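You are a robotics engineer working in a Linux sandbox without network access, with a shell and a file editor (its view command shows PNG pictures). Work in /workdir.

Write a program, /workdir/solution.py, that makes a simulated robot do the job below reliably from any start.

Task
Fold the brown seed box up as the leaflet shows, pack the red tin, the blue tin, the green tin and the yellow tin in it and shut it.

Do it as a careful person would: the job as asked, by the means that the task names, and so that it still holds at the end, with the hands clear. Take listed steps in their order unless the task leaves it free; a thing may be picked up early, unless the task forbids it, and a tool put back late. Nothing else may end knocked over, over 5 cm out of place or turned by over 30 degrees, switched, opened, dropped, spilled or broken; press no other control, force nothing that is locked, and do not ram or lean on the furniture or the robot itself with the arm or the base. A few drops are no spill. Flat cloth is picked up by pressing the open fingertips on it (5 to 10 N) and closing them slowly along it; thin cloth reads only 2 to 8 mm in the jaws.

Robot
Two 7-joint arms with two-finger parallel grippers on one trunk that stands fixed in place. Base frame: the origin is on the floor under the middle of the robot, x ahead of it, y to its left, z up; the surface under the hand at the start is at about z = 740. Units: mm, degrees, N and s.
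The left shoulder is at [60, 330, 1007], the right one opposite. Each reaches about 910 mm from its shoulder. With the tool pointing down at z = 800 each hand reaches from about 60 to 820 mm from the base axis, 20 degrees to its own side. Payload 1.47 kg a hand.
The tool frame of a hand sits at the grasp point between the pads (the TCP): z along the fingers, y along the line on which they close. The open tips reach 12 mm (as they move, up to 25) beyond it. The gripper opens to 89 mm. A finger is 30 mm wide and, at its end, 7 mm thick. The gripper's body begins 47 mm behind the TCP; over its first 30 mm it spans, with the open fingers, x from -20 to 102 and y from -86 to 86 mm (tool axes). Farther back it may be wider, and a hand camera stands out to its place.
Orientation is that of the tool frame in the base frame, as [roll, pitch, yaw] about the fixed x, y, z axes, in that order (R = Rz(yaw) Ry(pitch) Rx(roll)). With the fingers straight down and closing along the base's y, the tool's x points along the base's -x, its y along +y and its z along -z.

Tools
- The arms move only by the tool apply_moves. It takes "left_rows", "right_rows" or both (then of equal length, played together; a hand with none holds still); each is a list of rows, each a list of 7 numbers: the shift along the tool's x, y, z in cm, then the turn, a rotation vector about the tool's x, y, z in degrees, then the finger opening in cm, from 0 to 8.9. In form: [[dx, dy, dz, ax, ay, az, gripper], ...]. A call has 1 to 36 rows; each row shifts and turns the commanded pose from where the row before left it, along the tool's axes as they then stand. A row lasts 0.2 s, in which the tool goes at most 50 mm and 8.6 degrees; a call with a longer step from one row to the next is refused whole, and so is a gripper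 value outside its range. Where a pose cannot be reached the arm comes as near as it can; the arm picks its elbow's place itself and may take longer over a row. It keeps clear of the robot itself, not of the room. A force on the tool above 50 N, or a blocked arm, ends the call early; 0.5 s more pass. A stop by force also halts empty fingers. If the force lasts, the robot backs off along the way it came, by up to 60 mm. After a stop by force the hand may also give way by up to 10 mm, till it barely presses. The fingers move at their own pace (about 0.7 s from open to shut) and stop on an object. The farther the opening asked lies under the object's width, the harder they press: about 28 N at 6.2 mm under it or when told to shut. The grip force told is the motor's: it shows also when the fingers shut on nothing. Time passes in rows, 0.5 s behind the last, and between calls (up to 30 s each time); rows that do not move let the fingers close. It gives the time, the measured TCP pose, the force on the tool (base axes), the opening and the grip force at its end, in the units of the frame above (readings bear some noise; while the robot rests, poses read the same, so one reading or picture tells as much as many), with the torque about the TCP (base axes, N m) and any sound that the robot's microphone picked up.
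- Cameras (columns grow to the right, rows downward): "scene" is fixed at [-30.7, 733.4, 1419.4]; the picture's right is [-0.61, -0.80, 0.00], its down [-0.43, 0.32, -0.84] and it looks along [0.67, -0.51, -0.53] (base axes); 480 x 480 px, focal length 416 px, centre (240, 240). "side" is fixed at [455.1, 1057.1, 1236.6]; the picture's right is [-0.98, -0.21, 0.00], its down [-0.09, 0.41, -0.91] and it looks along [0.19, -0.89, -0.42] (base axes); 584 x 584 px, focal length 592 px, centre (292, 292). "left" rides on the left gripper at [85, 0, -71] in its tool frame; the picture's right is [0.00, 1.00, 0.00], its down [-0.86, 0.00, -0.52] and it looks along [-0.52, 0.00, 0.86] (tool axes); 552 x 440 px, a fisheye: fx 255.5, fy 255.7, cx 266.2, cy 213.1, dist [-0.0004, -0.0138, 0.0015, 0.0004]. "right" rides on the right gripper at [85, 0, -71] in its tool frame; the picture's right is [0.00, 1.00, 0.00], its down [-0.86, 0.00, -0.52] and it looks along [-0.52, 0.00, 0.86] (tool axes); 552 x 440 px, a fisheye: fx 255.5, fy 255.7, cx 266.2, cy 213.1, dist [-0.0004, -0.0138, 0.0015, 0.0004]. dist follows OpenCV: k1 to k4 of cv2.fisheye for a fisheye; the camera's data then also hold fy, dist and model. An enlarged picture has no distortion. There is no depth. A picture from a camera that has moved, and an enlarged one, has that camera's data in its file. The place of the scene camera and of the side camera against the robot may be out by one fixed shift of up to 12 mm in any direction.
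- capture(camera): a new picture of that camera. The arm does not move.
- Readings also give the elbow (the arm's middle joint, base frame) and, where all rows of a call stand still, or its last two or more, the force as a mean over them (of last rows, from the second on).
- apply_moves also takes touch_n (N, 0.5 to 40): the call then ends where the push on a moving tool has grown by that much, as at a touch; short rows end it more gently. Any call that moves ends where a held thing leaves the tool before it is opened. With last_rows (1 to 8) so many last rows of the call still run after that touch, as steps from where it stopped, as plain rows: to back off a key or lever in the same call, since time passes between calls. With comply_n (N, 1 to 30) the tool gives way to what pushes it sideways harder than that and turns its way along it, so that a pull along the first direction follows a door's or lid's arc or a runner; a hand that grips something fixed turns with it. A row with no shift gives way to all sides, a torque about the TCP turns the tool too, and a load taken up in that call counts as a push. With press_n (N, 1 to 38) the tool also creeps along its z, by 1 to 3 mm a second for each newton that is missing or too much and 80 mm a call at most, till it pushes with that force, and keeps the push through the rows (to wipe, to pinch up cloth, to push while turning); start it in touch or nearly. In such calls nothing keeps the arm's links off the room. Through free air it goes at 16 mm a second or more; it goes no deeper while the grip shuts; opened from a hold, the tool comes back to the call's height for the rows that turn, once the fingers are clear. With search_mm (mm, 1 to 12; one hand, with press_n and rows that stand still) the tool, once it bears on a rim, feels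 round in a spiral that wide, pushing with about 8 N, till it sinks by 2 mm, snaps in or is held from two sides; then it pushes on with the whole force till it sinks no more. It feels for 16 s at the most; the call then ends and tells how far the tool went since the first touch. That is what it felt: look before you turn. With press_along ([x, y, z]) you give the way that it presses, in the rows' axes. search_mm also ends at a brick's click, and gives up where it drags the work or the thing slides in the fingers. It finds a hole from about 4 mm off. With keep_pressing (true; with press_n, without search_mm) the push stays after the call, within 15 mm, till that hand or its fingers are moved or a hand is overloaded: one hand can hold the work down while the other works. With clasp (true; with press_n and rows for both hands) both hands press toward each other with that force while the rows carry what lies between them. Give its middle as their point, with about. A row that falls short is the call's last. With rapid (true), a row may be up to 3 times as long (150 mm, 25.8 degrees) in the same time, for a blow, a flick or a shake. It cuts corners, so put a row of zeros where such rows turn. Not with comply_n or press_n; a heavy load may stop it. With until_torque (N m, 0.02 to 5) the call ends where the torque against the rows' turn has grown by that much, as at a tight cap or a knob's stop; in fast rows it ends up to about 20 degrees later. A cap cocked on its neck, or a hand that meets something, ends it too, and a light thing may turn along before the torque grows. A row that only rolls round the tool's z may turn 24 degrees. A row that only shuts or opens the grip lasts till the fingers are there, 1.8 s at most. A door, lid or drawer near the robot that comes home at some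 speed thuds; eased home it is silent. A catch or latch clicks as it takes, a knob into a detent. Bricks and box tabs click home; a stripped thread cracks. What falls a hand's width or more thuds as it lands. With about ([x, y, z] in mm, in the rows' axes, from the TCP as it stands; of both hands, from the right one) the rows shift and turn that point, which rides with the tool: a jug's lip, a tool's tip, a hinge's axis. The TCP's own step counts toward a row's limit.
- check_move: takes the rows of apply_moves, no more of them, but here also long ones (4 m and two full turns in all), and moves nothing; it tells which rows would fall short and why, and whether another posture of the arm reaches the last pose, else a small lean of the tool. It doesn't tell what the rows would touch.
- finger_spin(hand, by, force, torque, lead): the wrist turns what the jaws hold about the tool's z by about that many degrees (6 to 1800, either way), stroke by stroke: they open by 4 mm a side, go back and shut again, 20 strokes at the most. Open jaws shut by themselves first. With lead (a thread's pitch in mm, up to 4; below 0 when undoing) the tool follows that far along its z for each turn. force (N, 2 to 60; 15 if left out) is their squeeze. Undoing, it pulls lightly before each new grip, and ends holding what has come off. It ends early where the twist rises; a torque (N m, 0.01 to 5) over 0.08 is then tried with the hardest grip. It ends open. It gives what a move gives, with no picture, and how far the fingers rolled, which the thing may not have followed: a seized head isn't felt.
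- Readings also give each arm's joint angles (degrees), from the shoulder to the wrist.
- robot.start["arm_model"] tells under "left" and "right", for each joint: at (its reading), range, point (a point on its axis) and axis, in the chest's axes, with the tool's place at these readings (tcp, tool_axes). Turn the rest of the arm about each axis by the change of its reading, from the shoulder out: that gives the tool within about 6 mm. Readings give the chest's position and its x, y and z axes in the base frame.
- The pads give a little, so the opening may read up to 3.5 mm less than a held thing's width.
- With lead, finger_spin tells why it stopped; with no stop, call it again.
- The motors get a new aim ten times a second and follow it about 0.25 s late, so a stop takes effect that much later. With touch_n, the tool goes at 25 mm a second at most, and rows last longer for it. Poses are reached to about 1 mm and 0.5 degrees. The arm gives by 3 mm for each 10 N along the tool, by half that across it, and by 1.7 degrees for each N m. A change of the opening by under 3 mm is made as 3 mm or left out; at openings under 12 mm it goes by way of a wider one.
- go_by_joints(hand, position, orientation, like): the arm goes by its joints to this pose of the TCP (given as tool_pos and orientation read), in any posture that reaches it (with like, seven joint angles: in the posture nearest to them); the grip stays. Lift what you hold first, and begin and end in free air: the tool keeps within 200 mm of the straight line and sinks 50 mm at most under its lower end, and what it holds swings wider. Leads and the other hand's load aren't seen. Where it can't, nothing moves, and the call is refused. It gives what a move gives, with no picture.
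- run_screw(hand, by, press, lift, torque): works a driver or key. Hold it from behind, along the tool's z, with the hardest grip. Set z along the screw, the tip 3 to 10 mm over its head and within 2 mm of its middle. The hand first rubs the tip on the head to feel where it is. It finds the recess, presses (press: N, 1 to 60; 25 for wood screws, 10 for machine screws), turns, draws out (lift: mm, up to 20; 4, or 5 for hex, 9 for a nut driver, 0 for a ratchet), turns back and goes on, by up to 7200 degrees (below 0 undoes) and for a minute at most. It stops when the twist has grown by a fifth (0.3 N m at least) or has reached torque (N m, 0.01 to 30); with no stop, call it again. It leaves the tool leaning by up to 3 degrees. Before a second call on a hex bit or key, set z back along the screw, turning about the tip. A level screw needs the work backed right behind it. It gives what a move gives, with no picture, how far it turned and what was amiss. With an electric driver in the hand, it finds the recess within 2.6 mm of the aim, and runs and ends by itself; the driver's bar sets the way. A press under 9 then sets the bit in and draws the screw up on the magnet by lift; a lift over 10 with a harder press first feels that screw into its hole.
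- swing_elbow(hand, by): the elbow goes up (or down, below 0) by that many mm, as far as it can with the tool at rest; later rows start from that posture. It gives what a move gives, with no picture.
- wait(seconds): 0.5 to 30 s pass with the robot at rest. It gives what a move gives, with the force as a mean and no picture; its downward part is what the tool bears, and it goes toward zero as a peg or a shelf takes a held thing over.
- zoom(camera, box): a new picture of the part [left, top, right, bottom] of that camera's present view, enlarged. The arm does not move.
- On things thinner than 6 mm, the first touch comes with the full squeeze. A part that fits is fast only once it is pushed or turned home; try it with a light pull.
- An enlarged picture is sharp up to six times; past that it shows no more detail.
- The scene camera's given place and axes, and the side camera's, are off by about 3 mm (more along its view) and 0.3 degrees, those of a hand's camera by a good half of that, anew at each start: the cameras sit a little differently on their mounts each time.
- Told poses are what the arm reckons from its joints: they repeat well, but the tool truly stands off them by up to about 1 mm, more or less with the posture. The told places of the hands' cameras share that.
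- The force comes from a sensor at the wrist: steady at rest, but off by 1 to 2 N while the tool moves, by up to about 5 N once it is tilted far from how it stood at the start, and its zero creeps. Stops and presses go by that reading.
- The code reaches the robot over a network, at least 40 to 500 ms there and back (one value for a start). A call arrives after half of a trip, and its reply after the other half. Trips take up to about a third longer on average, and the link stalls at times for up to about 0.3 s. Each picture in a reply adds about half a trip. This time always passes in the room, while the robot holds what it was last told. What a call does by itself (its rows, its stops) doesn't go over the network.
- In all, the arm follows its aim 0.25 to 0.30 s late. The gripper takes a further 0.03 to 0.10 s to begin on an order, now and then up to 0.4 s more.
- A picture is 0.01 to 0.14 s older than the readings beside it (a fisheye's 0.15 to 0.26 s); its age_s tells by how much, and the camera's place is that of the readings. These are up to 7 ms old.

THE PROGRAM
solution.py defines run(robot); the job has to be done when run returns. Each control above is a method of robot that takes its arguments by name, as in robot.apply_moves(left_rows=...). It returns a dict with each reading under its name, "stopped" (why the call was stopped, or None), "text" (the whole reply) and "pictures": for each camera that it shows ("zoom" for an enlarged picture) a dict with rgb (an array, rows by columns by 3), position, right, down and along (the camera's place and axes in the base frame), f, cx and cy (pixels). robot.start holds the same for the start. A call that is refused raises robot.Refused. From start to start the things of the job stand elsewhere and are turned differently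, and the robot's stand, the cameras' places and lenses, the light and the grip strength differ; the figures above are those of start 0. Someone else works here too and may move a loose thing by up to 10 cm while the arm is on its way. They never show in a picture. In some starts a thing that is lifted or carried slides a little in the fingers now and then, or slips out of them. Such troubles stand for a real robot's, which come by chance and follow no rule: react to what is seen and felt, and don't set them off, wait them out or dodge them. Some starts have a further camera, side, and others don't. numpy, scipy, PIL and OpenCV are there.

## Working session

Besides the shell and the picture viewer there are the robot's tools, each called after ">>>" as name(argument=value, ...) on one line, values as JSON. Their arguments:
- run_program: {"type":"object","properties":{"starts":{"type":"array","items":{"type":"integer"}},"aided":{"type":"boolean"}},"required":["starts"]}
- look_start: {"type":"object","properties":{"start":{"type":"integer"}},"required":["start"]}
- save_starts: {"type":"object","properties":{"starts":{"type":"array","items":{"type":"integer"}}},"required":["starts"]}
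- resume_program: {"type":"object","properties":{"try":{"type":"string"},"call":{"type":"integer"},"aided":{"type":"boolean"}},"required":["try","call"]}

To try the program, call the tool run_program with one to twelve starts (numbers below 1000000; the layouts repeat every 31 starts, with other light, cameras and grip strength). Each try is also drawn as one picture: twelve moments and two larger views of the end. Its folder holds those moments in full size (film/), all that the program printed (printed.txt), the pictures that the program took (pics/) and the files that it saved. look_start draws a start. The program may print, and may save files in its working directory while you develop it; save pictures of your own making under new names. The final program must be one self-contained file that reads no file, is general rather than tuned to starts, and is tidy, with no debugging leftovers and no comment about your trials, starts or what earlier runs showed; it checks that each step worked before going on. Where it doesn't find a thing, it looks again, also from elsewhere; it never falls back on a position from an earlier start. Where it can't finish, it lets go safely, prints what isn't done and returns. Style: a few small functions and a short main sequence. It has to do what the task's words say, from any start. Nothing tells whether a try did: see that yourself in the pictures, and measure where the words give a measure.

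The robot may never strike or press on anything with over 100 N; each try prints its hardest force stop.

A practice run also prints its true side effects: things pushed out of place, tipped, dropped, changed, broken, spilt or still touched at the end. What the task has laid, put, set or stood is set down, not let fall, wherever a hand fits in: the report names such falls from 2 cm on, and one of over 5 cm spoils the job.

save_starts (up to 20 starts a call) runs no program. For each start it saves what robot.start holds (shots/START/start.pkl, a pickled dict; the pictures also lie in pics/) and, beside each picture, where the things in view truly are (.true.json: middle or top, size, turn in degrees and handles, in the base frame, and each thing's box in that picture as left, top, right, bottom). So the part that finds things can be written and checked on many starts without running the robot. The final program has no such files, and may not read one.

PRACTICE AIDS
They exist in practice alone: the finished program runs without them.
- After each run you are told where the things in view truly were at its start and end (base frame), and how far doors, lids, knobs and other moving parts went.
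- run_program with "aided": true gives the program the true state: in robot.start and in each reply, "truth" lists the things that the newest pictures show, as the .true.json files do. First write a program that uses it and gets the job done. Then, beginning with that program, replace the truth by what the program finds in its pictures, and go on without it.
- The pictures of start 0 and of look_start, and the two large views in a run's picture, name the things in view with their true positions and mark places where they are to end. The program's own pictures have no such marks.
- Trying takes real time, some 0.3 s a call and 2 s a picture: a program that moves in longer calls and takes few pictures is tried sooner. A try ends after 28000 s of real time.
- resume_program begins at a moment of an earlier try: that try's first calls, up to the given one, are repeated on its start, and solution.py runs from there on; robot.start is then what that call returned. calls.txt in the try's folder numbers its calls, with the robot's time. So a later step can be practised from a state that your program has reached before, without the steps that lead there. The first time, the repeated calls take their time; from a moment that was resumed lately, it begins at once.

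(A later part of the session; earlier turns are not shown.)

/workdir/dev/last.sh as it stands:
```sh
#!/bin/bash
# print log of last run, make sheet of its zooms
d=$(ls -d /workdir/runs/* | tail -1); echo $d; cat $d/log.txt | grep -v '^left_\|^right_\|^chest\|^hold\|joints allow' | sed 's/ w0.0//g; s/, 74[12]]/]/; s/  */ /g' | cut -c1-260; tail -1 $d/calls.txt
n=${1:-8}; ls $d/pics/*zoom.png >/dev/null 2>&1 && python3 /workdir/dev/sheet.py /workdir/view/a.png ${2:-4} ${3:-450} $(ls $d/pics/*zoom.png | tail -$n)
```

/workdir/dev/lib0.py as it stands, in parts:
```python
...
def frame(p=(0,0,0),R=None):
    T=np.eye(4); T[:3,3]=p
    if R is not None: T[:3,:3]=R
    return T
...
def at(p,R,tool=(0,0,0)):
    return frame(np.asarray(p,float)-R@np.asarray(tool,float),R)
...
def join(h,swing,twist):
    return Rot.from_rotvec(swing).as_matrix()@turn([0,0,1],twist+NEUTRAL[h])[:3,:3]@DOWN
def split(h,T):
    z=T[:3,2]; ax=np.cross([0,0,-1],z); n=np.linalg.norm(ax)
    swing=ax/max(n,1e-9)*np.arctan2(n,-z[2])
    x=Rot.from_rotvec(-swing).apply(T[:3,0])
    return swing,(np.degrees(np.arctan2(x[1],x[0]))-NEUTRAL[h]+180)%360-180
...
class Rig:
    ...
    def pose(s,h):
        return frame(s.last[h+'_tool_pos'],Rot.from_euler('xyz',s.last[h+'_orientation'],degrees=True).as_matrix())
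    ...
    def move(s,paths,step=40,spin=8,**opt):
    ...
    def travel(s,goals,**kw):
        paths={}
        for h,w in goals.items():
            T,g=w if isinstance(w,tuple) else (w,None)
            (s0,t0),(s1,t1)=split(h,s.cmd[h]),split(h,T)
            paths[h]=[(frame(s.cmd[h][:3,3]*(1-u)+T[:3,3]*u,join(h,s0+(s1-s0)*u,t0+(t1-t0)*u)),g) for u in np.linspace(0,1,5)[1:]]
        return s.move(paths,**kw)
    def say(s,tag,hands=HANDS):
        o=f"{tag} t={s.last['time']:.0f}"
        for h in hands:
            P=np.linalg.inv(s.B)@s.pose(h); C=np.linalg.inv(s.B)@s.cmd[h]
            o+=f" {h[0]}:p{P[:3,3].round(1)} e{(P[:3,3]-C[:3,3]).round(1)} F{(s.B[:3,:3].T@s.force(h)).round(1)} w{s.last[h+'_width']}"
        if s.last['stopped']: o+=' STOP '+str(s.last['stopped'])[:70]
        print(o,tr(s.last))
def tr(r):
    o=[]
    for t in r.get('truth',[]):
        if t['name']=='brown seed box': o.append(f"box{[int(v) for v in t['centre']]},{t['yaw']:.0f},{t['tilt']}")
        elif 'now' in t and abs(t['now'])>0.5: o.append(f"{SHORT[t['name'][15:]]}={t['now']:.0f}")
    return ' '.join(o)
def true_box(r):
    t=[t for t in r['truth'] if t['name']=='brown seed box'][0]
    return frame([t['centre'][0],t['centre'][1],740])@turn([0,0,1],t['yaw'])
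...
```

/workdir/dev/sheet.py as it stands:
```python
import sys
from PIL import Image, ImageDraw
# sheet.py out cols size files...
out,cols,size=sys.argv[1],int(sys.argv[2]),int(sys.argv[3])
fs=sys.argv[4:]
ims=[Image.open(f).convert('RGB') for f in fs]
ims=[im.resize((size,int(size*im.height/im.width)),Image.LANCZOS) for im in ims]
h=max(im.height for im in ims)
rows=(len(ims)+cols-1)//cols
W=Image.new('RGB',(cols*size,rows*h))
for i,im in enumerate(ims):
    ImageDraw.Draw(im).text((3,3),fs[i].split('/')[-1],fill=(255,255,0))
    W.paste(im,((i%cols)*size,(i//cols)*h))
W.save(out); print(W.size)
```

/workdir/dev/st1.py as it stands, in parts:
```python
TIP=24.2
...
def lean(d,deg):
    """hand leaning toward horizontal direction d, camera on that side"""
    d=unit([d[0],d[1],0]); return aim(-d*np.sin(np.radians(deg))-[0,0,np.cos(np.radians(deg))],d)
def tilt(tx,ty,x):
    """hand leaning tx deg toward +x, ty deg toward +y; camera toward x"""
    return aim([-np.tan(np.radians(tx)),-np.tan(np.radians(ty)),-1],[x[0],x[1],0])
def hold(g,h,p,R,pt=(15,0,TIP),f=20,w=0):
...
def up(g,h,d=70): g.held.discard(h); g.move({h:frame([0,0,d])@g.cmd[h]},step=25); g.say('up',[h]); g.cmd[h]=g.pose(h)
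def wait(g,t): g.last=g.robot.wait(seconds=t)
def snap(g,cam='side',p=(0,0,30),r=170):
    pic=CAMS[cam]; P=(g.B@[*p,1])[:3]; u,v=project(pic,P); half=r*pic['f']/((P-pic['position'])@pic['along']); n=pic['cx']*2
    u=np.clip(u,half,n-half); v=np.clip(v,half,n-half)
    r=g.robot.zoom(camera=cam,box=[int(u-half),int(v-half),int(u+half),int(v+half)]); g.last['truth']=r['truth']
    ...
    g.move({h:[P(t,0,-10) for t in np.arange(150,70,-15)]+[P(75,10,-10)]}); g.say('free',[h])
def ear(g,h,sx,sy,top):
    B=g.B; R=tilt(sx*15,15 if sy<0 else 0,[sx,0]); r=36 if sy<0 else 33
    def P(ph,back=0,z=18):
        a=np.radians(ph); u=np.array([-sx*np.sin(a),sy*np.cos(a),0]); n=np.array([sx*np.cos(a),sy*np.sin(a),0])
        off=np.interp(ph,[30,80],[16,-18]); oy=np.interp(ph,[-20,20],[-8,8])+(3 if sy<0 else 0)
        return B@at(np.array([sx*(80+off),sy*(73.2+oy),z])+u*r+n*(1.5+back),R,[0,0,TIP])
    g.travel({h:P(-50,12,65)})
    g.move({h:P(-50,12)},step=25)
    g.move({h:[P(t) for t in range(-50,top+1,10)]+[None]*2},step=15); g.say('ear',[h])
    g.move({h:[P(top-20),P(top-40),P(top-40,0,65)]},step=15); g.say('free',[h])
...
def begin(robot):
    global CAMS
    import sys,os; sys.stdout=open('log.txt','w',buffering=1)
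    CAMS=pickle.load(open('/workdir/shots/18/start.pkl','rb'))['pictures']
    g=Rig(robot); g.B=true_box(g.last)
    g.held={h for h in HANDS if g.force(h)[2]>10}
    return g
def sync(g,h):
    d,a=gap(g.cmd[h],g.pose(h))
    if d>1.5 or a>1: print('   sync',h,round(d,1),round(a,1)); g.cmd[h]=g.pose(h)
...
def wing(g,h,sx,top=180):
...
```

```bash
cd /workdir
cat >> dev/st1.py <<'EOF'
def byjoints(g,h,T,like):
    g.last=g.robot.go_by_joints(hand=h,position=[float(v) for v in T[:3,3]],orientation=[float(v) for v in Rot.from_matrix(T[:3,:3]).as_euler('xyz',degrees=True)],like=like)
    g.cmd[h]=g.pose(h); print(h,g.last[h+'_joint angles'])
EOF
cat > dev/e1.py <<'EOF'
def run(robot):
    g=begin(robot)
    g.travel({'left':g.B@at([135,236,90],lean([1,0],25),[0,0,TIP])})
    byjoints(g,'right',at([420,-80,920],tilt(0,-20,[1,0])),[0,30,45,120,-15,40,60])
    hold(g,'right',[5,190],lean([-1,0],25)); print(g.last['right_joint angles'])
    wing(g,'left',1); up(g,'left',40); snap(g,p=(0,110,0),r=220); up(g,'right',60)
    g.travel({'right':g.B@at([-135,236,70],lean([-1,0],25),[0,0,TIP])})
    hold(g,'left',[-5,180],lean([.6,-.8],25))
    wing(g,'right',-1); print(g.last['right_joint angles']); up(g,'right',40)
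    snap(g,p=(0,110,0),r=220)
EOF
cat dev/lib0.py dev/st1.py dev/e1.py > solution.py
```

```text
(no output)
```

>>> resume_program(try="031_start18", call=114, aided=true)

```text
start 18: the program ran to its end; ended at 345 s after 36 calls; force stops 0; side effects: swap box lid is still touched; picture: runs/032_start18/film.png
truly, at the start (base frame, mm): brown seed box middle [543.0, 171.0, 741.0], turned -94.0 degrees; tin middle [543.0, -95.0, 758.0], turned -81.0 degrees; brown seed box inside top [545.0, 171.0, 743.0], turned -94.0 degrees; tin middle [573.0, -174.0, 758.0], turned -72.0 degrees; tin middle [622.0, -66.0, 758.0], turned -63.0 degrees; tin middle [651.0, -144.0, 758.0], turned -54.0 degrees; tin board middle [597.0, -120.0, 745.0], turned -69.0 degrees; brown seed box wall top middle [420.0, 180.0, 741.0], turned to -0.0 degrees (shut 90.0, open 0.0); brown seed box front wall middle [445.0, 179.0, 741.0], turned to -0.0 degrees (shut 90.0, open 0.0); brown seed box inner wall middle [396.0, 182.0, 741.0], turned to 0.0 degrees (shut 90.0, open 0.0); brown seed box left front ear middle [451.0, 281.0, 741.0], turned to -0.0 degrees (shut 90.0, open 0.0); brown seed box right front ear middle [435.0, 76.0, 741.0], turned to -0.0 degrees (shut 90.0, open 0.0); brown seed box left side middle [551.0, 274.0, 741.0], turned to 0.0 degrees (shut 90.0, open 0.0); brown seed box right side middle [535.0, 68.0, 741.0], turned to 0.0 degrees (shut 90.0, open 0.0); brown seed box back wall middle [641.0, 163.0, 741.0], turned to -0.0 degrees (shut 90.0, open 0.0); brown seed box left back ear middle [648.0, 266.0, 741.0], turned to 0.0 degrees (shut 90.0, open 0.0)
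truly, at the end (base frame, mm): brown seed box middle [555.0, 179.0, 742.0], turned 90.0 degrees; tin middle [543.0, -95.0, 758.0], turned -81.0 degrees; brown seed box inside top [554.0, 179.0, 743.0], turned 90.0 degrees; tin middle [573.0, -174.0, 758.0], turned -72.0 degrees; tin middle [622.0, -66.0, 758.0], turned -63.0 degrees; tin middle [651.0, -144.0, 758.0], turned -54.0 degrees; brown seed box lid middle [364.0, 180.0, 741.0], turned to 0.0 degrees (shut 90.0, open 0.0); brown seed box left lid wing middle [361.0, 107.0, 757.0], turned to 102.1 degrees (shut 90.0, open 0.0); brown seed box right lid wing middle [362.0, 254.0, 757.0], turned to 101.2 degrees (shut 90.0, open 0.0); brown seed box back wall middle [457.0, 180.0, 741.0], turned to -0.0 degrees (shut 90.0, open 0.0); brown seed box lid flap middle [276.0, 181.0, 741.0], turned to 0.0 degrees (shut 90.0, open 0.0); brown seed box left back ear middle [480.0, 122.0, 763.0], turned to 84.7 degrees (shut 90.0, open 0.0); brown seed box right back ear middle [477.0, 237.0, 763.0], turned to 78.2 degrees (shut 90.0, open 0.0); brown seed box left side middle [555.0, 98.0, 763.0], turned to 90.1 degrees (shut 90.0, open 0.0); brown seed box right side middle [556.0, 261.0, 763.0], turned to 90.0 degrees (shut 90.0, open 0.0); brown seed box inner wall middle [625.0, 179.0, 764.0], turned to 90.7 degrees (shut 90.0, open 0.0)
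truly, parts that move: brown seed box wall top turns from 90 (shut) to 0 (open) degrees: -0 at the start, -0 to 88.4 on the way, 88.3 at the end; brown seed box front wall turns from 90 (shut) to 0 (open) degrees: -0 at the start, -0 to 90.6 on the way, 89.3 at the end; brown seed box inner wall turns from 90 (shut) to 0 (open) degrees: 0 at the start, 0 to 90.7 on the way, 90.7 at the end; brown seed box left front ear turns from 90 (shut) to 0 (open) degrees: -0 at the start, -0 to -0 on the way, -0 at the end; brown seed box right front ear turns from 90 (shut) to 0 (open) degrees: -0 at the start, -0 to 90.1 on the way, 89.5 at the end; brown seed box left side turns from 90 (shut) to 0 (open) degrees: 0 at the start, 0 to 90.1 on the way, 90.1 at the end; brown seed box right side turns from 90 (shut) to 0 (open) degrees: 0 at the start, 0 to 90 on the way, 90 at the end; brown seed box back wall turns from 90 (shut) to 0 (open) degrees: -0 at the start, -0.9 to 0.1 on the way, -0 at the end
```

```bash
cd /workdir; dev/last.sh 2 2 600
```

```text
/workdir/runs/032_start18
right [30.8, -8.3, -2.6, 137.6, 25.4, 43.8, 10.5]
[49.7, 32.8, 10.1, 115.2, 35.5, 12.8, 113.9]
wing t=285 l:p[ 74.2 209.2 40.2] e[ 1. -0.8 2.1] F[ 1.5 -0.2 4.6] box[556, 181],90,0 RW=143 RBE=78 LBE=85 RS=90 LS=90 IW=91
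wing160 t=286 l:p[ 71.8 209.3 38.6] e[ 2.8 -0.7 2.9] F[ 8.2 -1.2 5. ] box[556, 181],90,0 RW=150 RBE=78 LBE=85 RS=90 LS=90 IW=91
wing170 t=287 l:p[ 70.8 209.1 35.7] e[ 3.2 -0.9 4.2] F[8.5 0.3 8.5] box[556, 181],90,0 RW=157 RBE=78 LBE=85 RS=90 LS=90 IW=91
wing180 t=288 l:p[ 69.6 209.1 31.3] e[ 2.6 -0.9 4.1] F[6.6 0.8 9.6] box[556, 181],90,0 RW=168 RBE=78 LBE=85 RS=90 LS=90 IW=91
wing t=299 l:p[ 69.6 209. 30.8] e[ 2.6 -1. 3.6] F[6.9 0.9 8.7] box[556, 181],90,0 RW=169 RBE=78 LBE=85 RS=90 LS=90 IW=91
free t=302 l:p[118.9 209. 39.6] e[ 0.5 -1. 1.3] F[-0.3 -0. 0.1] box[556, 181],90,0 RW=101 RBE=78 LBE=85 RS=90 LS=90 IW=91
up t=303 l:p[118.7 209. 79.1] e[ 0.3 -1. 0.8] F[-0.1 0.1 0.3] box[556, 181],90,0 RW=101 RBE=78 LBE=85 RS=90 LS=90 IW=91
up t=305 r:p[ 3.5 191.4 77.7] e[-1.3 -1. -0.9] F[ 0.2 -0.4 -0.3] box[555, 180],90,0 RW=101 RBE=78 LBE=85 RS=90 LS=90 IW=91
wing t=327 r:p[-73.5 209.4 39.8] e[-0.3 -0.6 1.7] F[-3.2 1.1 2.8] box[555, 179],90,0 LW=145 RW=101 LBE=85 RBE=78 LS=90 RS=90 IW=91
wing160 t=328 r:p[-69.3 209. 38.4] e[-0.3 -1. 2.7] F[-3.5 2.1 3.6] box[555, 179],90,0 LW=154 RW=101 LBE=85 RBE=78 LS=90 RS=90 IW=91
wing170 t=329 r:p[-67.2 208.8 35. ] e[ 0.4 -1.2 3.5] F[-3.7 1.7 4.4] box[555, 179],90,0 LW=162 RW=101 LBE=85 RBE=78 LS=90 RS=90 IW=91
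wing180 t=330 r:p[-66.2 209. 31.7] e[ 0.8 -1. 4.5] F[-3.7 1.9 5.5] box[555, 179],90,0 LW=170 RW=101 LBE=85 RBE=78 LS=90 RS=90 IW=91
wing t=341 r:p[-66.1 209. 31.5] e[ 0.9 -1. 4.3] F[-3.3 1.9 5.2] box[555, 179],90,0 LW=170 RW=101 LBE=85 RBE=78 LS=90 RS=90 IW=91
free t=343 r:p[-118.6 210.7 38.5] e[-0.2 0.7 0.2] F[ 0.2 -0.2 -0.2] box[555, 179],90,0 LW=102 RW=101 LBE=85 RBE=78 LS=90 RS=90 IW=91
[40.9, 16.8, 13.7, 136.5, 59.0, 12.8, 86.9]
up t=345 r:p[-118.7 209.7 78.7] e[-0.3 -0.3 0.4] F[ 0.3 0. -0.3] box[555, 179],90,0 LW=102 RW=101 LBE=85 RBE=78 LS=90 RS=90 IW=91
150 345.0 s zoom
(1200, 600)
```

View /workdir/view/a.png

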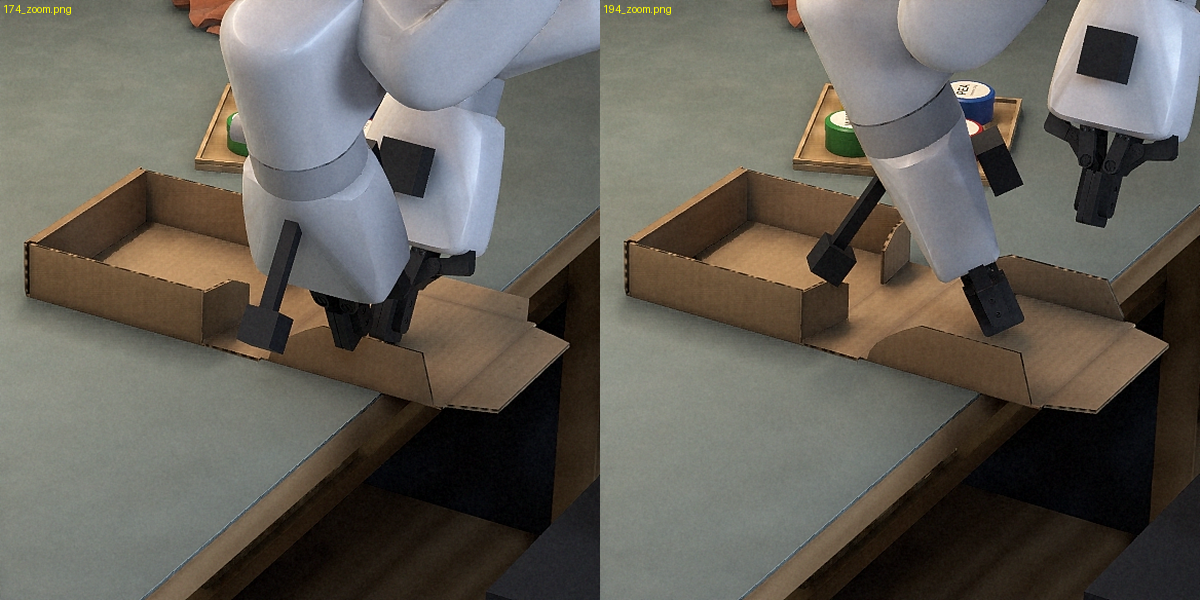

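```bash
cd /workdir; cat >> dev/st1.py <<'EOF'
def flap(g,h,top=185):
    B=g.B
    def un(th):
        a=np.radians(th); return np.array([0,np.cos(a),np.sin(a)]),np.array([0,np.sin(a),-np.cos(a)])
    def P(th,x=-50,back=0):
        u,n=un(th); return B@at(np.array([x,262.6+8,1.5-15])+u*np.interp(th,[0,60],[20,32])+n*(1.5+back),lean([-1,0],45),[-15,0,TIP])
    def Q(th,back=0):
        u,n=un(th); return B@at(np.array([-15,262.6+7,1.5])+u*27+n*(1.5+back),lean([-1,0],30),[15,0,TIP])
    g.travel({h:(frame([0,0,70])@P(0,-85),0)}); sync(g,h)
    g.move({h:[P(0,-85,5),P(0,-50,5)]},step=20); g.say('under',[h])
    g.move({h:[P(t) for t in range(0,91,10)]},step=8); g.say('flap'); snap(g,p=(0,220,0),r=120)
    g.move({h:[Q(t) for t in range(90,151,10)]},step=8); g.say('flap')
    for t in range(165,top+1,10): g.move({h:Q(t)}); g.say(f'flap{t}',[h])
    snap(g,p=(0,220,0),r=120)
    wait(g,10); g.say('flap',[h])
    g.move({h:[Q(t) for t in np.arange(150,70,-15)]+[Q(75,10)]}); g.say('free',[h])
EOF
cat > dev/e1.py <<'EOF'
def run(robot):
    g=begin(robot); g.cmd['left']=frame([0,0,-8])@g.cmd['left']
    flap(g,'right'); up(g,'right',40)
    snap(g,p=(0,220,0),r=120)
EOF
cat dev/lib0.py dev/st1.py dev/e1.py > solution.py
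```

```text
(no output)
```

>>> resume_program(try="032_start18", call=149, aided=true)

```text
start 18: the program ran to its end; ended at 375 s after 13 calls; force stops 0; side effects: swap box lid is still touched; picture: runs/033_start18/film.png
truly, at the start (base frame, mm): brown seed box middle [543.0, 171.0, 741.0], turned -94.0 degrees; tin middle [543.0, -95.0, 758.0], turned -81.0 degrees; brown seed box inside top [545.0, 171.0, 743.0], turned -94.0 degrees; tin middle [573.0, -174.0, 758.0], turned -72.0 degrees; tin middle [622.0, -66.0, 758.0], turned -63.0 degrees; tin middle [651.0, -144.0, 758.0], turned -54.0 degrees; tin board middle [597.0, -120.0, 745.0], turned -69.0 degrees; brown seed box wall top middle [420.0, 180.0, 741.0], turned to -0.0 degrees (shut 90.0, open 0.0); brown seed box front wall middle [445.0, 179.0, 741.0], turned to -0.0 degrees (shut 90.0, open 0.0); brown seed box inner wall middle [396.0, 182.0, 741.0], turned to 0.0 degrees (shut 90.0, open 0.0); brown seed box left front ear middle [451.0, 281.0, 741.0], turned to -0.0 degrees (shut 90.0, open 0.0); brown seed box right front ear middle [435.0, 76.0, 741.0], turned to -0.0 degrees (shut 90.0, open 0.0); brown seed box left side middle [551.0, 274.0, 741.0], turned to 0.0 degrees (shut 90.0, open 0.0); brown seed box right side middle [535.0, 68.0, 741.0], turned to 0.0 degrees (shut 90.0, open 0.0); brown seed box back wall middle [641.0, 163.0, 741.0], turned to -0.0 degrees (shut 90.0, open 0.0); brown seed box left back ear middle [648.0, 266.0, 741.0], turned to 0.0 degrees (shut 90.0, open 0.0)
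truly, at the end (base frame, mm): brown seed box middle [561.0, 138.0, 742.0], turned 72.0 degrees; tin middle [543.0, -95.0, 758.0], turned -81.0 degrees; brown seed box inside top [559.0, 139.0, 743.0], turned 72.0 degrees; tin middle [573.0, -174.0, 758.0], turned -72.0 degrees; tin middle [622.0, -66.0, 758.0], turned -63.0 degrees; tin middle [651.0, -144.0, 758.0], turned -54.0 degrees; brown seed box lid middle [379.0, 197.0, 741.0], turned to 0.0 degrees (shut 90.0, open 0.0); brown seed box left lid wing middle [353.0, 128.0, 757.0], turned to 100.9 degrees (shut 90.0, open 0.0); brown seed box lid flap middle [314.0, 218.0, 758.0], turned to 103.3 degrees (shut 90.0, open 0.0); brown seed box right lid wing middle [399.0, 268.0, 757.0], turned to 101.2 degrees (shut 90.0, open 0.0); brown seed box back wall middle [467.0, 169.0, 741.0], turned to -0.0 degrees (shut 90.0, open 0.0); brown seed box left back ear middle [471.0, 107.0, 763.0], turned to 84.7 degrees (shut 90.0, open 0.0); brown seed box right back ear middle [504.0, 217.0, 763.0], turned to 78.2 degrees (shut 90.0, open 0.0); brown seed box left side middle [535.0, 61.0, 763.0], turned to 90.1 degrees (shut 90.0, open 0.0); brown seed box right side middle [586.0, 216.0, 763.0], turned to 90.0 degrees (shut 90.0, open 0.0); brown seed box inner wall middle [627.0, 117.0, 764.0], turned to 90.7 degrees (shut 90.0, open 0.0)
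truly, parts that move: brown seed box wall top turns from 90 (shut) to 0 (open) degrees: -0 at the start, -0 to 88.3 on the way, 88.3 at the end; brown seed box front wall turns from 90 (shut) to 0 (open) degrees: -0 at the start, -0 to 89.3 on the way, 89.3 at the end; brown seed box inner wall turns from 90 (shut) to 0 (open) degrees: 0 at the start, 0 to 90.7 on the way, 90.7 at the end; brown seed box left front ear turns from 90 (shut) to 0 (open) degrees: -0 at the start, -0 to -0 on the way, -0 at the end; brown seed box right front ear turns from 90 (shut) to 0 (open) degrees: -0 at the start, -0 to 89.5 on the way, 89.5 at the end; brown seed box left side turns from 90 (shut) to 0 (open) degrees: 0 at the start, 0 to 90.1 on the way, 90.1 at the end; brown seed box right side turns from 90 (shut) to 0 (open) degrees: 0 at the start, 0 to 90 on the way, 90 at the end; brown seed box back wall turns from 90 (shut) to 0 (open) degrees: -0 at the start, -0 to 0.1 on the way, -0 at the end
```

```bash
cd /workdir; dev/last.sh 3 3 480
```

```text
/workdir/runs/033_start18
under t=349 r:p[-76.8 291. -13.6] e[ 0.9 0.4 -0.1] F[ 0.1 0. -0.6] box[555, 179],90,0 LW=102 RW=101 LBE=85 RBE=78 LS=90 RS=90 IW=91
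flap t=351 l:p[ -3.4 180.8 30.8] e[ 0.4 -1.1 8. ] F[ 2.2 -1.4 16.3] r:p[-78.5 276.4 24.4] e[-0.8 4.3 -0.6] F[-4.5 6. 1.2] box[556, 179],90,0 LW=102 RW=101 FL=73 LBE=85 RBE=78 LS=90 RS=90 IW=91
flap t=356 l:p[ -1.4 179.3 30.9] e[ 2.4 -2.6 8.1] F[ 5. -4.3 14.2] r:p[-12.1 248.3 46.9] e[2. 1.3 2.1] F[-0. 2.3 2.2] box[561, 139],72,0 LW=102 FL=139 RW=101 LBE=85 RBE=78 LS=90 RS=90 IW=91
flap165 t=357 r:p[-13.2 244.2 40.8] e[0.9 0.3 2.4] F[-1.2 1.5 2.8] box[561, 139],72,0 LW=102 FL=155 RW=101 LBE=85 RBE=78 LS=90 RS=90 IW=91
flap175 t=358 r:p[-13.5 242.6 35.4] e[ 0.6 -0.2 1.6] F[-1.4 0.6 3. ] box[561, 139],72,0 LW=101 FL=169 RW=101 LBE=85 RBE=78 LS=90 RS=90 IW=91
flap185 t=359 r:p[-12.9 242.1 33.8] e[ 1.2 -0.5 4.7] F[-3.4 1.5 8.1] box[561, 139],72,0 LW=101 FL=172 RW=101 LBE=85 RBE=78 LS=90 RS=90 IW=91
flap t=370 r:p[-12.9 242.1 33.8] e[ 1.2 -0.5 4.7] F[-3.2 1.6 8. ] box[561, 139],72,0 LW=101 FL=172 RW=101 LBE=85 RBE=78 LS=90 RS=90 IW=91
free t=372 r:p[-14.1 287.1 52.7] e[ 0. -0.6 -0.4] F[ 0.1 -0.1 -0.2] box[561, 138],72,0 LW=101 FL=103 RW=101 LBE=85 RBE=78 LS=90 RS=90 IW=91
up t=374 r:p[-13.9 287.7 92.4] e[ 0.2 0. -0.7] F[ 0.2 -0.1 -0.4] box[561, 138],72,0 LW=101 FL=103 RW=101 LBE=85 RBE=78 LS=90 RS=90 IW=91
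162 374.2 s zoom
(1440, 480)
```

View /workdir/view/a.png

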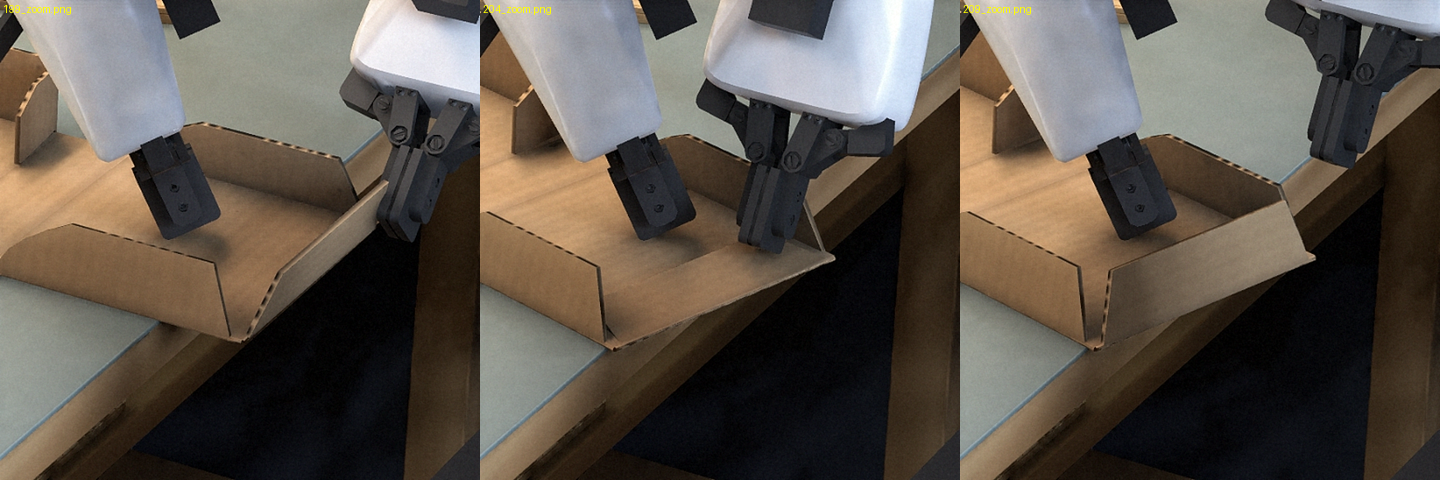

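```bash
cd /workdir; python3 - <<'EOF'
s=open('dev/st1.py').read()
s=s.replace("g.move({h:[P(t) for t in range(0,91,10)]},step=8); g.say('flap'); snap(g,p=(0,220,0),r=120)\n    g.move({h:[Q(t) for t in range(90,151,10)]},step=8); g.say('flap')",
"g.move({h:[P(t) for t in range(0,81,10)]},step=8); g.say('flap')\n    g.move({h:[P(40,-50,3),B@frame([0,15,0])@np.linalg.inv(B)@P(40,-50,3)]},step=8); g.say('flap')\n    V=lambda y,z: B@at([-5,262.6+7+y,z],lean([-1,0],30),[15,0,TIP])\n    g.move({h:[V(42,0),V(30,2),V(24,8),V(14,16)]},step=8); g.say('flap')\n    g.move({h:[Q(t) for t in range(90,151,10)]},step=8); g.say('flap')")
s=s.replace("np.array([-15,262.6+7,1.5])","np.array([-5,262.6+7,1.5])").replace("    snap(g,p=(0,220,0),r=120)\n    wait(g,10); g.say('flap',[h])","    wait(g,10); g.say('flap',[h])")
s+='''
def back(g,h,top=92):
    B=g.B
    def P(th,x=-66,back=0):
        a=np.radians(th); u=np.array([0,np.cos(a),np.sin(a)]); n=np.array([0,np.sin(a),-np.cos(a)])
        return B@at(np.array([x,76.5+7,1.5-12.5])+u*160+n*(1.5+back),lean([-1,0],45),[-15,0,TIP])
    g.travel({h:(frame([0,0,80])@P(0,-95),0)}); sync(g,h)
    g.move({h:[P(0,-95,5),P(0,-66,5)]},step=20); g.say('under',[h])
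    for a in (30,60,top):
        g.move({h:[P(t) for t in np.linspace(a-30,a,4)]},step=15); g.say('back')
    snap(g,p=(0,60,70),r=180); wait(g,5)
    g.move({h:[P(t) for t in range(top,39,-10)]+[P(40,-100,5)]},step=20); g.say('free',[h])
def tins(g,h):
    B=g.B; spots=[(33,-27),(33,31),(-33,-27),(-33,31)]
    for p,q in zip([(543,-95),(573,-174),(622,-66),(651,-144)],spots):
        R=tilt(0,0,[1,0]); pt=[0,0,23]
        g.travel({h:(at([*p,830],R,pt),68)}); sync(g,h)
        g.move({h:[at([*p,753],R,pt),(None,41),None,None,None]},step=20); g.say('grip',[h])
        g.move({h:[at([*p,830],R,pt),None,None]},step=20); g.say('lift',[h])
        R=tilt(0,0,[0,-1])
        g.travel({h:B@at([*q,90],R,pt)})
        g.move({h:[B@at([*q,10],R,pt),None,None]},step=20); g.say('set',[h])
        g.move({h:[(None,54),None,B@at([*q,90],R,pt)]},step=20)
'''
open('dev/st1.py','w').write(s)
EOF
cat > dev/e1.py <<'EOF'
def run(robot):
    g=begin(robot); g.cmd['left']=frame([0,0,-10])@g.cmd['left']
    flap(g,'right'); up(g,'right',40)
    g.travel({'right':g.B@at([-130,240,80],lean([-1,0],45),[0,0,TIP])})
    up(g,'left',80); g.B=true_box(g.last)
    hold(g,'left',[0,-10],lean([1,-.3],20))
    back(g,'right'); up(g,'left',80)
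    g.travel({'left':at([480,430,900],lean([1,1],15))})
    g.travel({'right':at([420,-50,920],lean([1,-1],15))}); g.B=true_box(g.last)
    tins(g,'right')
    g.travel({'right':at([480,-20,920],lean([1,-1],15))})
    snap(g,p=(0,60,70),r=180); g.say('end')
EOF
cat dev/lib0.py dev/st1.py dev/e1.py > solution.py
```

```text
(no output)
```

>>> resume_program(try="032_start18", call=149, aided=true)

```text
start 18: the program crashed; ended at 429 s after 35 calls; force stops 0; side effects: swap tin is still touched; picture: runs/034_start18/film.png
truly, at the start (base frame, mm): brown seed box middle [543.0, 171.0, 741.0], turned -94.0 degrees; tin middle [543.0, -95.0, 758.0], turned -81.0 degrees; brown seed box inside top [545.0, 171.0, 743.0], turned -94.0 degrees; tin middle [573.0, -174.0, 758.0], turned -72.0 degrees; tin middle [622.0, -66.0, 758.0], turned -63.0 degrees; tin middle [651.0, -144.0, 758.0], turned -54.0 degrees; tin board middle [597.0, -120.0, 745.0], turned -69.0 degrees; brown seed box wall top middle [420.0, 180.0, 741.0], turned to -0.0 degrees (shut 90.0, open 0.0); brown seed box front wall middle [445.0, 179.0, 741.0], turned to -0.0 degrees (shut 90.0, open 0.0); brown seed box inner wall middle [396.0, 182.0, 741.0], turned to 0.0 degrees (shut 90.0, open 0.0); brown seed box left front ear middle [451.0, 281.0, 741.0], turned to -0.0 degrees (shut 90.0, open 0.0); brown seed box right front ear middle [435.0, 76.0, 741.0], turned to -0.0 degrees (shut 90.0, open 0.0); brown seed box left side middle [551.0, 274.0, 741.0], turned to 0.0 degrees (shut 90.0, open 0.0); brown seed box right side middle [535.0, 68.0, 741.0], turned to 0.0 degrees (shut 90.0, open 0.0); brown seed box back wall middle [641.0, 163.0, 741.0], turned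 to -0.0 degrees (shut 90.0, open 0.0); brown seed box left back ear middle [648.0, 266.0, 741.0], turned to 0.0 degrees (shut 90.0, open 0.0)
truly, at the end (base frame, mm): brown seed box middle [555.0, 179.0, 741.0], turned 89.0 degrees; tin middle [550.0, -42.0, 836.0], turned -82.0 degrees; brown seed box inside top [553.0, 179.0, 743.0], turned 89.0 degrees; tin middle [573.0, -174.0, 758.0], turned -72.0 degrees; tin middle [622.0, -66.0, 758.0], turned -63.0 degrees; tin middle [651.0, -144.0, 758.0], turned -54.0 degrees; tin board middle [597.0, -120.0, 745.0], turned -69.0 degrees; brown seed box left side middle [554.0, 97.0, 763.0], turned to 90.1 degrees (shut 90.0, open 0.0); brown seed box left back ear middle [479.0, 122.0, 763.0], turned to 84.7 degrees (shut 90.0, open 0.0); brown seed box left front ear middle [627.0, 123.0, 763.0], turned to 89.5 degrees (shut 90.0, open 0.0); brown seed box right lid wing middle [406.0, 254.0, 818.0], turned to 101.1 degrees (shut 90.0, open 0.0); brown seed box left lid wing middle [404.0, 107.0, 818.0], turned to 102.0 degrees (shut 90.0, open 0.0); brown seed box right side middle [556.0, 261.0, 763.0], turned to 88.9 degrees (shut 90.0, open 0.0); brown seed box right back ear middle [477.0, 238.0, 763.0], turned to 78.4 degrees (shut 90.0, open 0.0); brown seed box wall top middle [628.0, 178.0, 785.0], turned to 88.3 degrees (shut 90.0, open 0.0); brown seed box inner wall middle [624.0, 178.0, 764.0], turned to 90.7 degrees (shut 90.0, open 0.0)
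truly, parts that move: brown seed box wall top turns from 90 (shut) to 0 (open) degrees: -0 at the start, -0 to 88.3 on the way, 88.3 at the end; brown seed box front wall turns from 90 (shut) to 0 (open) degrees: -0 at the start, -0 to 89.3 on the way, 89.3 at the end; brown seed box inner wall turns from 90 (shut) to 0 (open) degrees: 0 at the start, 0 to 90.7 on the way, 90.7 at the end; brown seed box left front ear turns from 90 (shut) to 0 (open) degrees: -0 at the start, -0 to 89.5 on the way, 89.5 at the end; brown seed box right front ear turns from 90 (shut) to 0 (open) degrees: -0 at the start, -0 to -0 on the way, -0 at the end; brown seed box left side turns from 90 (shut) to 0 (open) degrees: 0 at the start, 0 to 90.1 on the way, 90.1 at the end; brown seed box right side turns from 90 (shut) to 0 (open) degrees: 0 at the start, 0 to 90 on the way, 88.9 at the end; brown seed box back wall turns from 90 (shut) to 0 (open) degrees: -0 at the start, -0 to 24.5 on the way, 9.5 at the end
Traceback (most recent call last):
  File "solution.py", line 262, in run
    tins(g,'right')
    ~~~~^^^^^^^^^^^
  File "solution.py", line 250, in tins
    g.travel({h:B@at([*q,90],R,pt)})
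    ~~~~~~~~^^^^^^^^^^^^^^^^^^^^^^^^
  File "solution.py", line 76, in travel
    return s.move(paths,**kw)
           ~~~~~~^^^^^^^^^^^^
  File "solution.py", line 69, in move
    if d>15 or a>6: print(s.last['text']); raise RuntimeError(f'short {h} {d} {a}')
                                           ^^^^^^^^^^^^^^^^^^^^^^^^^^^^^^^^^^^^^^^^
RuntimeError: short right 254.53220175187158 1.1442993257552576
```

```bash
cd /workdir; dev/last.sh 2 2 600 | sed 's/ LS=90 RS=90 IW=91//; s/ LBE=85 RBE=78//'
```

```text
/workdir/runs/034_start18
under t=348 r:p[-77.1 291.1 -14.6] e[ 0.6 0.5 -1.1] F[-0.1 -0.2 -0.4] box[555, 179],90,0 LW=102 RW=101
flap t=351 l:p[ -3.6 181.5 30.8] e[ 0.2 -0.4 10. ] F[ 1.6 -0.1 16.6] r:p[-78.5 282.9 23. ] e[-0.8 5.3 -1.3] F[-4. 6.2 -0.5] box[556, 179],90,0 LW=102 RW=101 FL=58
flap t=353 l:p[ -3.6 181.4 30.8] e[ 0.2 -0.5 10. ] F[ 1.6 -0.2 16.7] r:p[-76.9 309.8 6.8] e[ 0.8 -0.1 -0.8] F[ 0. -0.2 -0.4] box[556, 179],90,0 LW=102 RW=101 FL=27
flap t=357 l:p[ -3.7 181. 30.7] e[ 0.1 -0.9 9.9] F[ 1.5 -0.9 16.3] r:p[ -2.2 286.2 45.5] e[1.9 2.6 1. ] F[0.2 3.8 1.2] box[556, 178],89,0 FL=74 LW=102 RW=101
flap t=360 l:p[ -3.7 181. 30.7] e[ 0.1 -0.9 9.9] F[ 1.6 -0.9 16.4] r:p[ -3.1 248. 46.4] e[1. 1. 1.6] F[-0.9 1.7 2.5] box[556, 178],89,0 FL=141 LW=102 RW=101
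flap165 t=361 r:p[ -3.3 243.9 40.2] e[ 0.8 -0. 1.8] F[-1.3 1. 3.3] box[556, 178],89,0 FL=158 LW=102 RW=101
flap175 t=362 r:p[ -3.2 242.2 35.5] e[ 0.9 -0.6 1.7] F[-0.6 0.6 2.8] box[556, 178],89,0 FL=170 LW=102 RW=101
flap185 t=363 r:p[ -3.2 242. 34.3] e[ 0.9 -0.6 5.2] F[-2.5 0.8 9.9] box[556, 178],89,0 FL=172 LW=102 RW=101
flap t=374 r:p[ -3.2 241.9 34.2] e[ 0.9 -0.7 5.1] F[-2.5 0.5 9.3] box[556, 178],89,0 FL=172 LW=102 RW=101
free t=376 r:p[ -3.7 286.7 52.2] e[ 0.4 -1. -0.9] F[-0.1 -0.3 -0.4] box[556, 178],89,0 FL=103 LW=102 RW=101
up t=378 r:p[ -4.3 287.2 92.8] e[-0.2 -0.5 -0.3] F[ 0.1 -0.1 -0.5] box[556, 178],89,0 LW=102 FL=103 RW=101
up t=381 l:p[ -3.9 183.9 105.4] e[-0.1 2. 4.6] F[-0.3 0.1 -0.1] box[555, 178],89,0 LW=102 FL=103 RW=101 LS=90 RS=90 WT=88
under t=396 r:p[-92.4 244.1 -10.8] e[1.3 0.6 0.2] F[-0.1 -0.2 -0.5] box[556, 178],89,0 LW=102 IW=91 WT=88 FW=89 LS=90 RS=90 LBE=85 FL=103 RBE=78
back t=398 l:p[-7.4 -6.4 30.2] e[-1.9 -2.7 9.9] F[-0.4 3.9 20.6] r:p[-93.3 223. 74.2] e[ 0.4 0.2 -0. ] F[-2.1 1.2 -1.3] box[556, 178],89,0 LW=102 IW=91 WT=88 FW=89 LS=90 RS=89 LBE=85 FL=103 LID=14 BW=19
back t=400 l:p[-7.3 -6.4 30.2] e[-1.8 -2.7 9.9] F[-0.4 4.1 20.8] r:p[-93. 165.5 133. ] e[ 0.7 0.7 -0.3] F[-1. 1.3 -0.7] box[556, 178],89,0 LW=102 IW=91 WT=88 FW=89 LS=90 RS=89 LBE=85 FL=103 BW=23 RBE=80
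back t=403 l:p[-7.3 -6.5 30.2] e[-1.8 -2.8 9.9] F[-0.5 3.6 20.7] r:p[-92.4 80.2 155. ] e[ 1.3 0.8 -0.5] F[-1.1 1.5 -0.4] box[556, 178],89,0 IW=91 WT=88 FW=89 LW=102 LS=90 RS=89 LBE=85 FL=103 BW=24 RBE=84
free t=412 r:p[-127. 210.5 92.8] e[ 0.7 0.3 -0.6] F[ 0.1 0.1 -0.3] box[556, 178],89,0 IW=91 WT=88 FW=89 LS=90 LW=102 RS=89 BW=10 FL=103
up t=414 l:p[-6.5 -3. 99.2] e[-1.1 0.7 -1.1] F[-0.5 -0. -0.1] box[555, 179],89,0 LW=102 WT=88 IW=91 FW=89 LS=90 RS=89 FL=103 LID=45
 sync right 1.7 0.2
grip t=425 r:p[-274.4 6.9 37.3] e[-0.2 -0.3 1.3] F[0.3 0.2 0.3] w46.2 box[555, 179],89,0 LS=90 RW=101 LBE=85 RS=89 RBE=78 LW=102 FL=103 LID=45 IW=91
lift t=427 r:p[-273.9 7.2 113.6] e[0.3 0. 0.6] F[ 0.3 0.3 -0.5] w46.2 box[555, 179],89,0 RW=101 LS=90 RS=89 RBE=78 LBE=85 LW=102 FL=103 LID=45 WT=88
 >> ['right hand out of reach, approached as far as the arm can: row 2 (row 2: joint 6 at its end (1 is at the shoulder); short by 23.0 mm and 0.0 degrees)']
time: 428.5
right hand out of reach, approached as far as the arm can: row 2 (row 2: joint 6 at its end (1 is at the shoulder); short by 23.0 mm and 0.0 degrees)
184 428.5 s apply_moves
(1200, 600)
```

View /workdir/view/a.png

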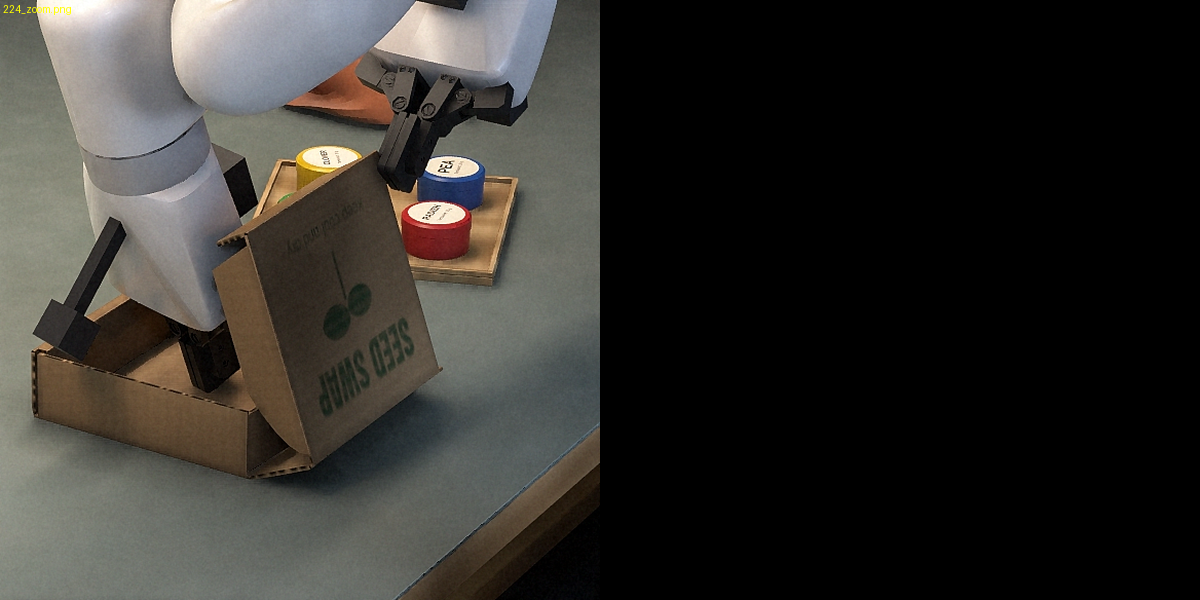

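```bash
cd /workdir; grep "joint angles\|elbow" runs/034_start18/log.txt
sed -n 150,184p runs/034_start18/calls.txt | tr '\n' ';'; python3 dev/sheet.py view/a.png 1 900 $(ls runs/003_start0/pics/*zoom.png | head -1); ls runs/003_start0/pics runs/004_start0/pics | head -30
```

```text
left_joint angles: [51.5, 24.8, -75.9, 116.3, 29.8, 75.6, 6.7]
left_elbow: [183.0, 256.9, 1267.9]
right_joint angles: [21.9, 78.1, 71.7, 24.2, 111.2, -93.5, -135.2]
right_elbow: [310.9, -176.0, 1051.0]
150 346.4 s apply_moves;151 348.4 s apply_moves;152 351.1 s apply_moves;153 353.1 s apply_moves;154 357.2 s apply_moves;155 359.9 s apply_moves;156 360.9 s apply_moves;157 362.0 s apply_moves;158 363.1 s apply_moves;159 374.0 s wait;160 376.2 s apply_moves;161 377.5 s apply_moves;162 379.3 s apply_moves;163 380.9 s apply_moves;164 383.4 s apply_moves;165 385.2 s apply_moves;166 387.3 s apply_moves;167 388.8 s apply_moves;168 390.4 s apply_moves;169 391.9 s apply_moves;170 393.6 s apply_moves;171 395.8 s apply_moves;172 398.1 s apply_moves;173 400.3 s apply_moves;174 402.6 s apply_moves;175 402.9 s zoom;176 408.9 s wait;177 412.5 s apply_moves;178 414.2 s apply_moves;179 416.6 s apply_moves;180 419.1 s apply_moves;181 421.6 s apply_moves;182 424.9 s apply_moves;183 426.9 s apply_moves;184 428.5 s apply_moves;(900, 900)
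runs/003_start0/pics:
000_left.json
000_left.png
000_right.json
000_right.png
000_scene.json
000_scene.png
000_side.json
000_side.png
001_zoom.json
001_zoom.png
002_zoom.json
002_zoom.png
003_zoom.json
003_zoom.png
004_zoom.json
004_zoom.png
005_zoom.json
005_zoom.png
006_zoom.json
006_zoom.png
007_zoom.json
007_zoom.png
008_zoom.json
008_zoom.png

runs/004_start0/pics:
000_left.json
000_left.png
000_right.json
```

View /workdir/view/a.png

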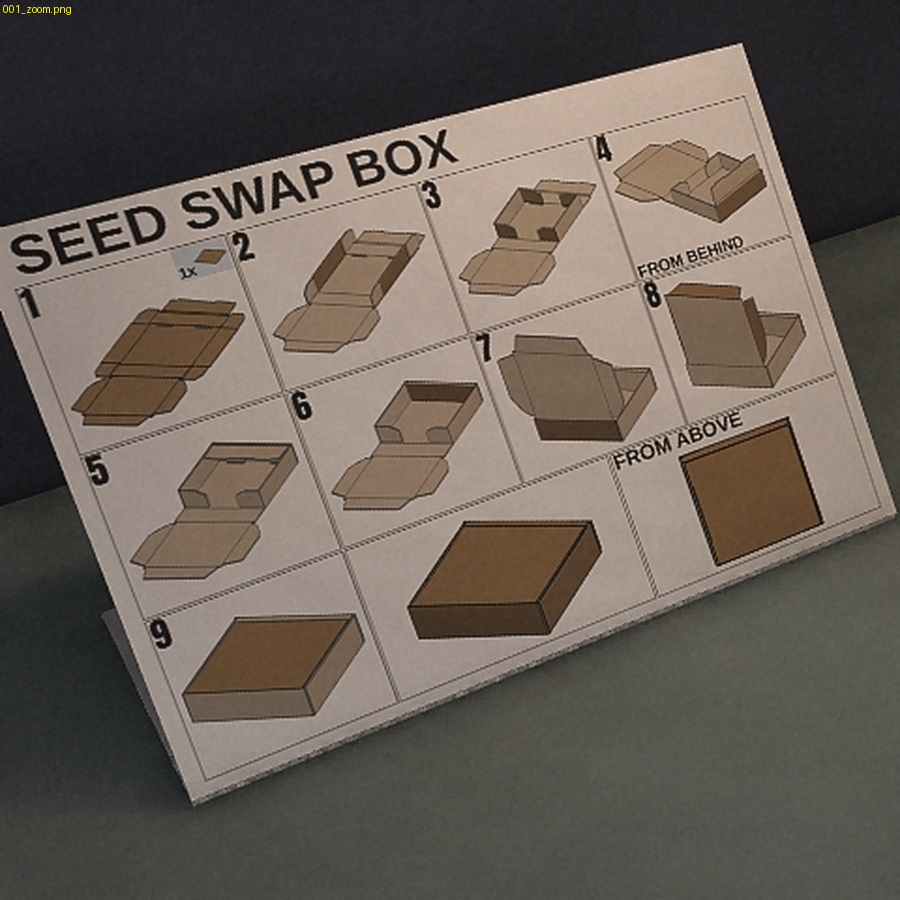

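```bash
cd /workdir; python3 - <<'EOF'
s=open('dev/st1.py').read()
s=s.replace("def ear(g,h,sx,sy,top):","def ear(g,h,sx,sy,top,a0=-50):").replace("P(-50,12,65)","P(a0,12,65)").replace("P(-50,12)","P(a0,12)").replace("range(-50,top+1,10)","range(a0,top+1,10)")
s+='''
def ready(g,h):
    if h=='right': byjoints(g,h,at([440,-100,930],tilt(0,-10,[1,-.3])),[20,15,15,125,0,50,50])
    else: byjoints(g,h,at([460,400,930],tilt(0,5,[1,.3])),[0,0,0,130,0,55,20])
'''
open('dev/st1.py','w').write(s)
s=open('dev/lib0.py').read()
s=s.replace("print(o,tr(s.last))","""now=dict(e.split('=') if '=' in e else ('box',e[3:]) for e in tr(s.last).replace(', ',',').split()); old=s.__dict__.setdefault('seen',{})
        print(o,' '.join(f'{k}={v}' for k,v in now.items() if old.get(k)!=v)); old.update(now)""")
open('dev/lib0.py','w').write(s)
EOF
cat > dev/e1.py <<'EOF'
def run(robot):
    g=begin(robot)
    up(g,'right',80); ready(g,'right')
    hold(g,'left',[10,0],lean([1,-.3],20))
    ear(g,'right',-1,1,170,60); up(g,'left',70)
    g.travel({'left':g.B@at([90,90,90],lean([1,0],20),[0,0,TIP])})
    hold(g,'right',[-10,0],lean([-1,0],20))
    ear(g,'left',1,1,170,60); up(g,'right',120); ready(g,'right')
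    hold(g,'left',[0,-10],lean([1,-.3],20))
    back(g,'right'); up(g,'left',130); ready(g,'left')
    up(g,'right',80); ready(g,'right'); g.B=true_box(g.last)
    tins(g,'right'); up(g,'right',60); ready(g,'right')
    snap(g,p=(0,60,70),r=180); g.say('end')
EOF
cat dev/lib0.py dev/st1.py dev/e1.py > solution.py
```

```text
(no output)
```

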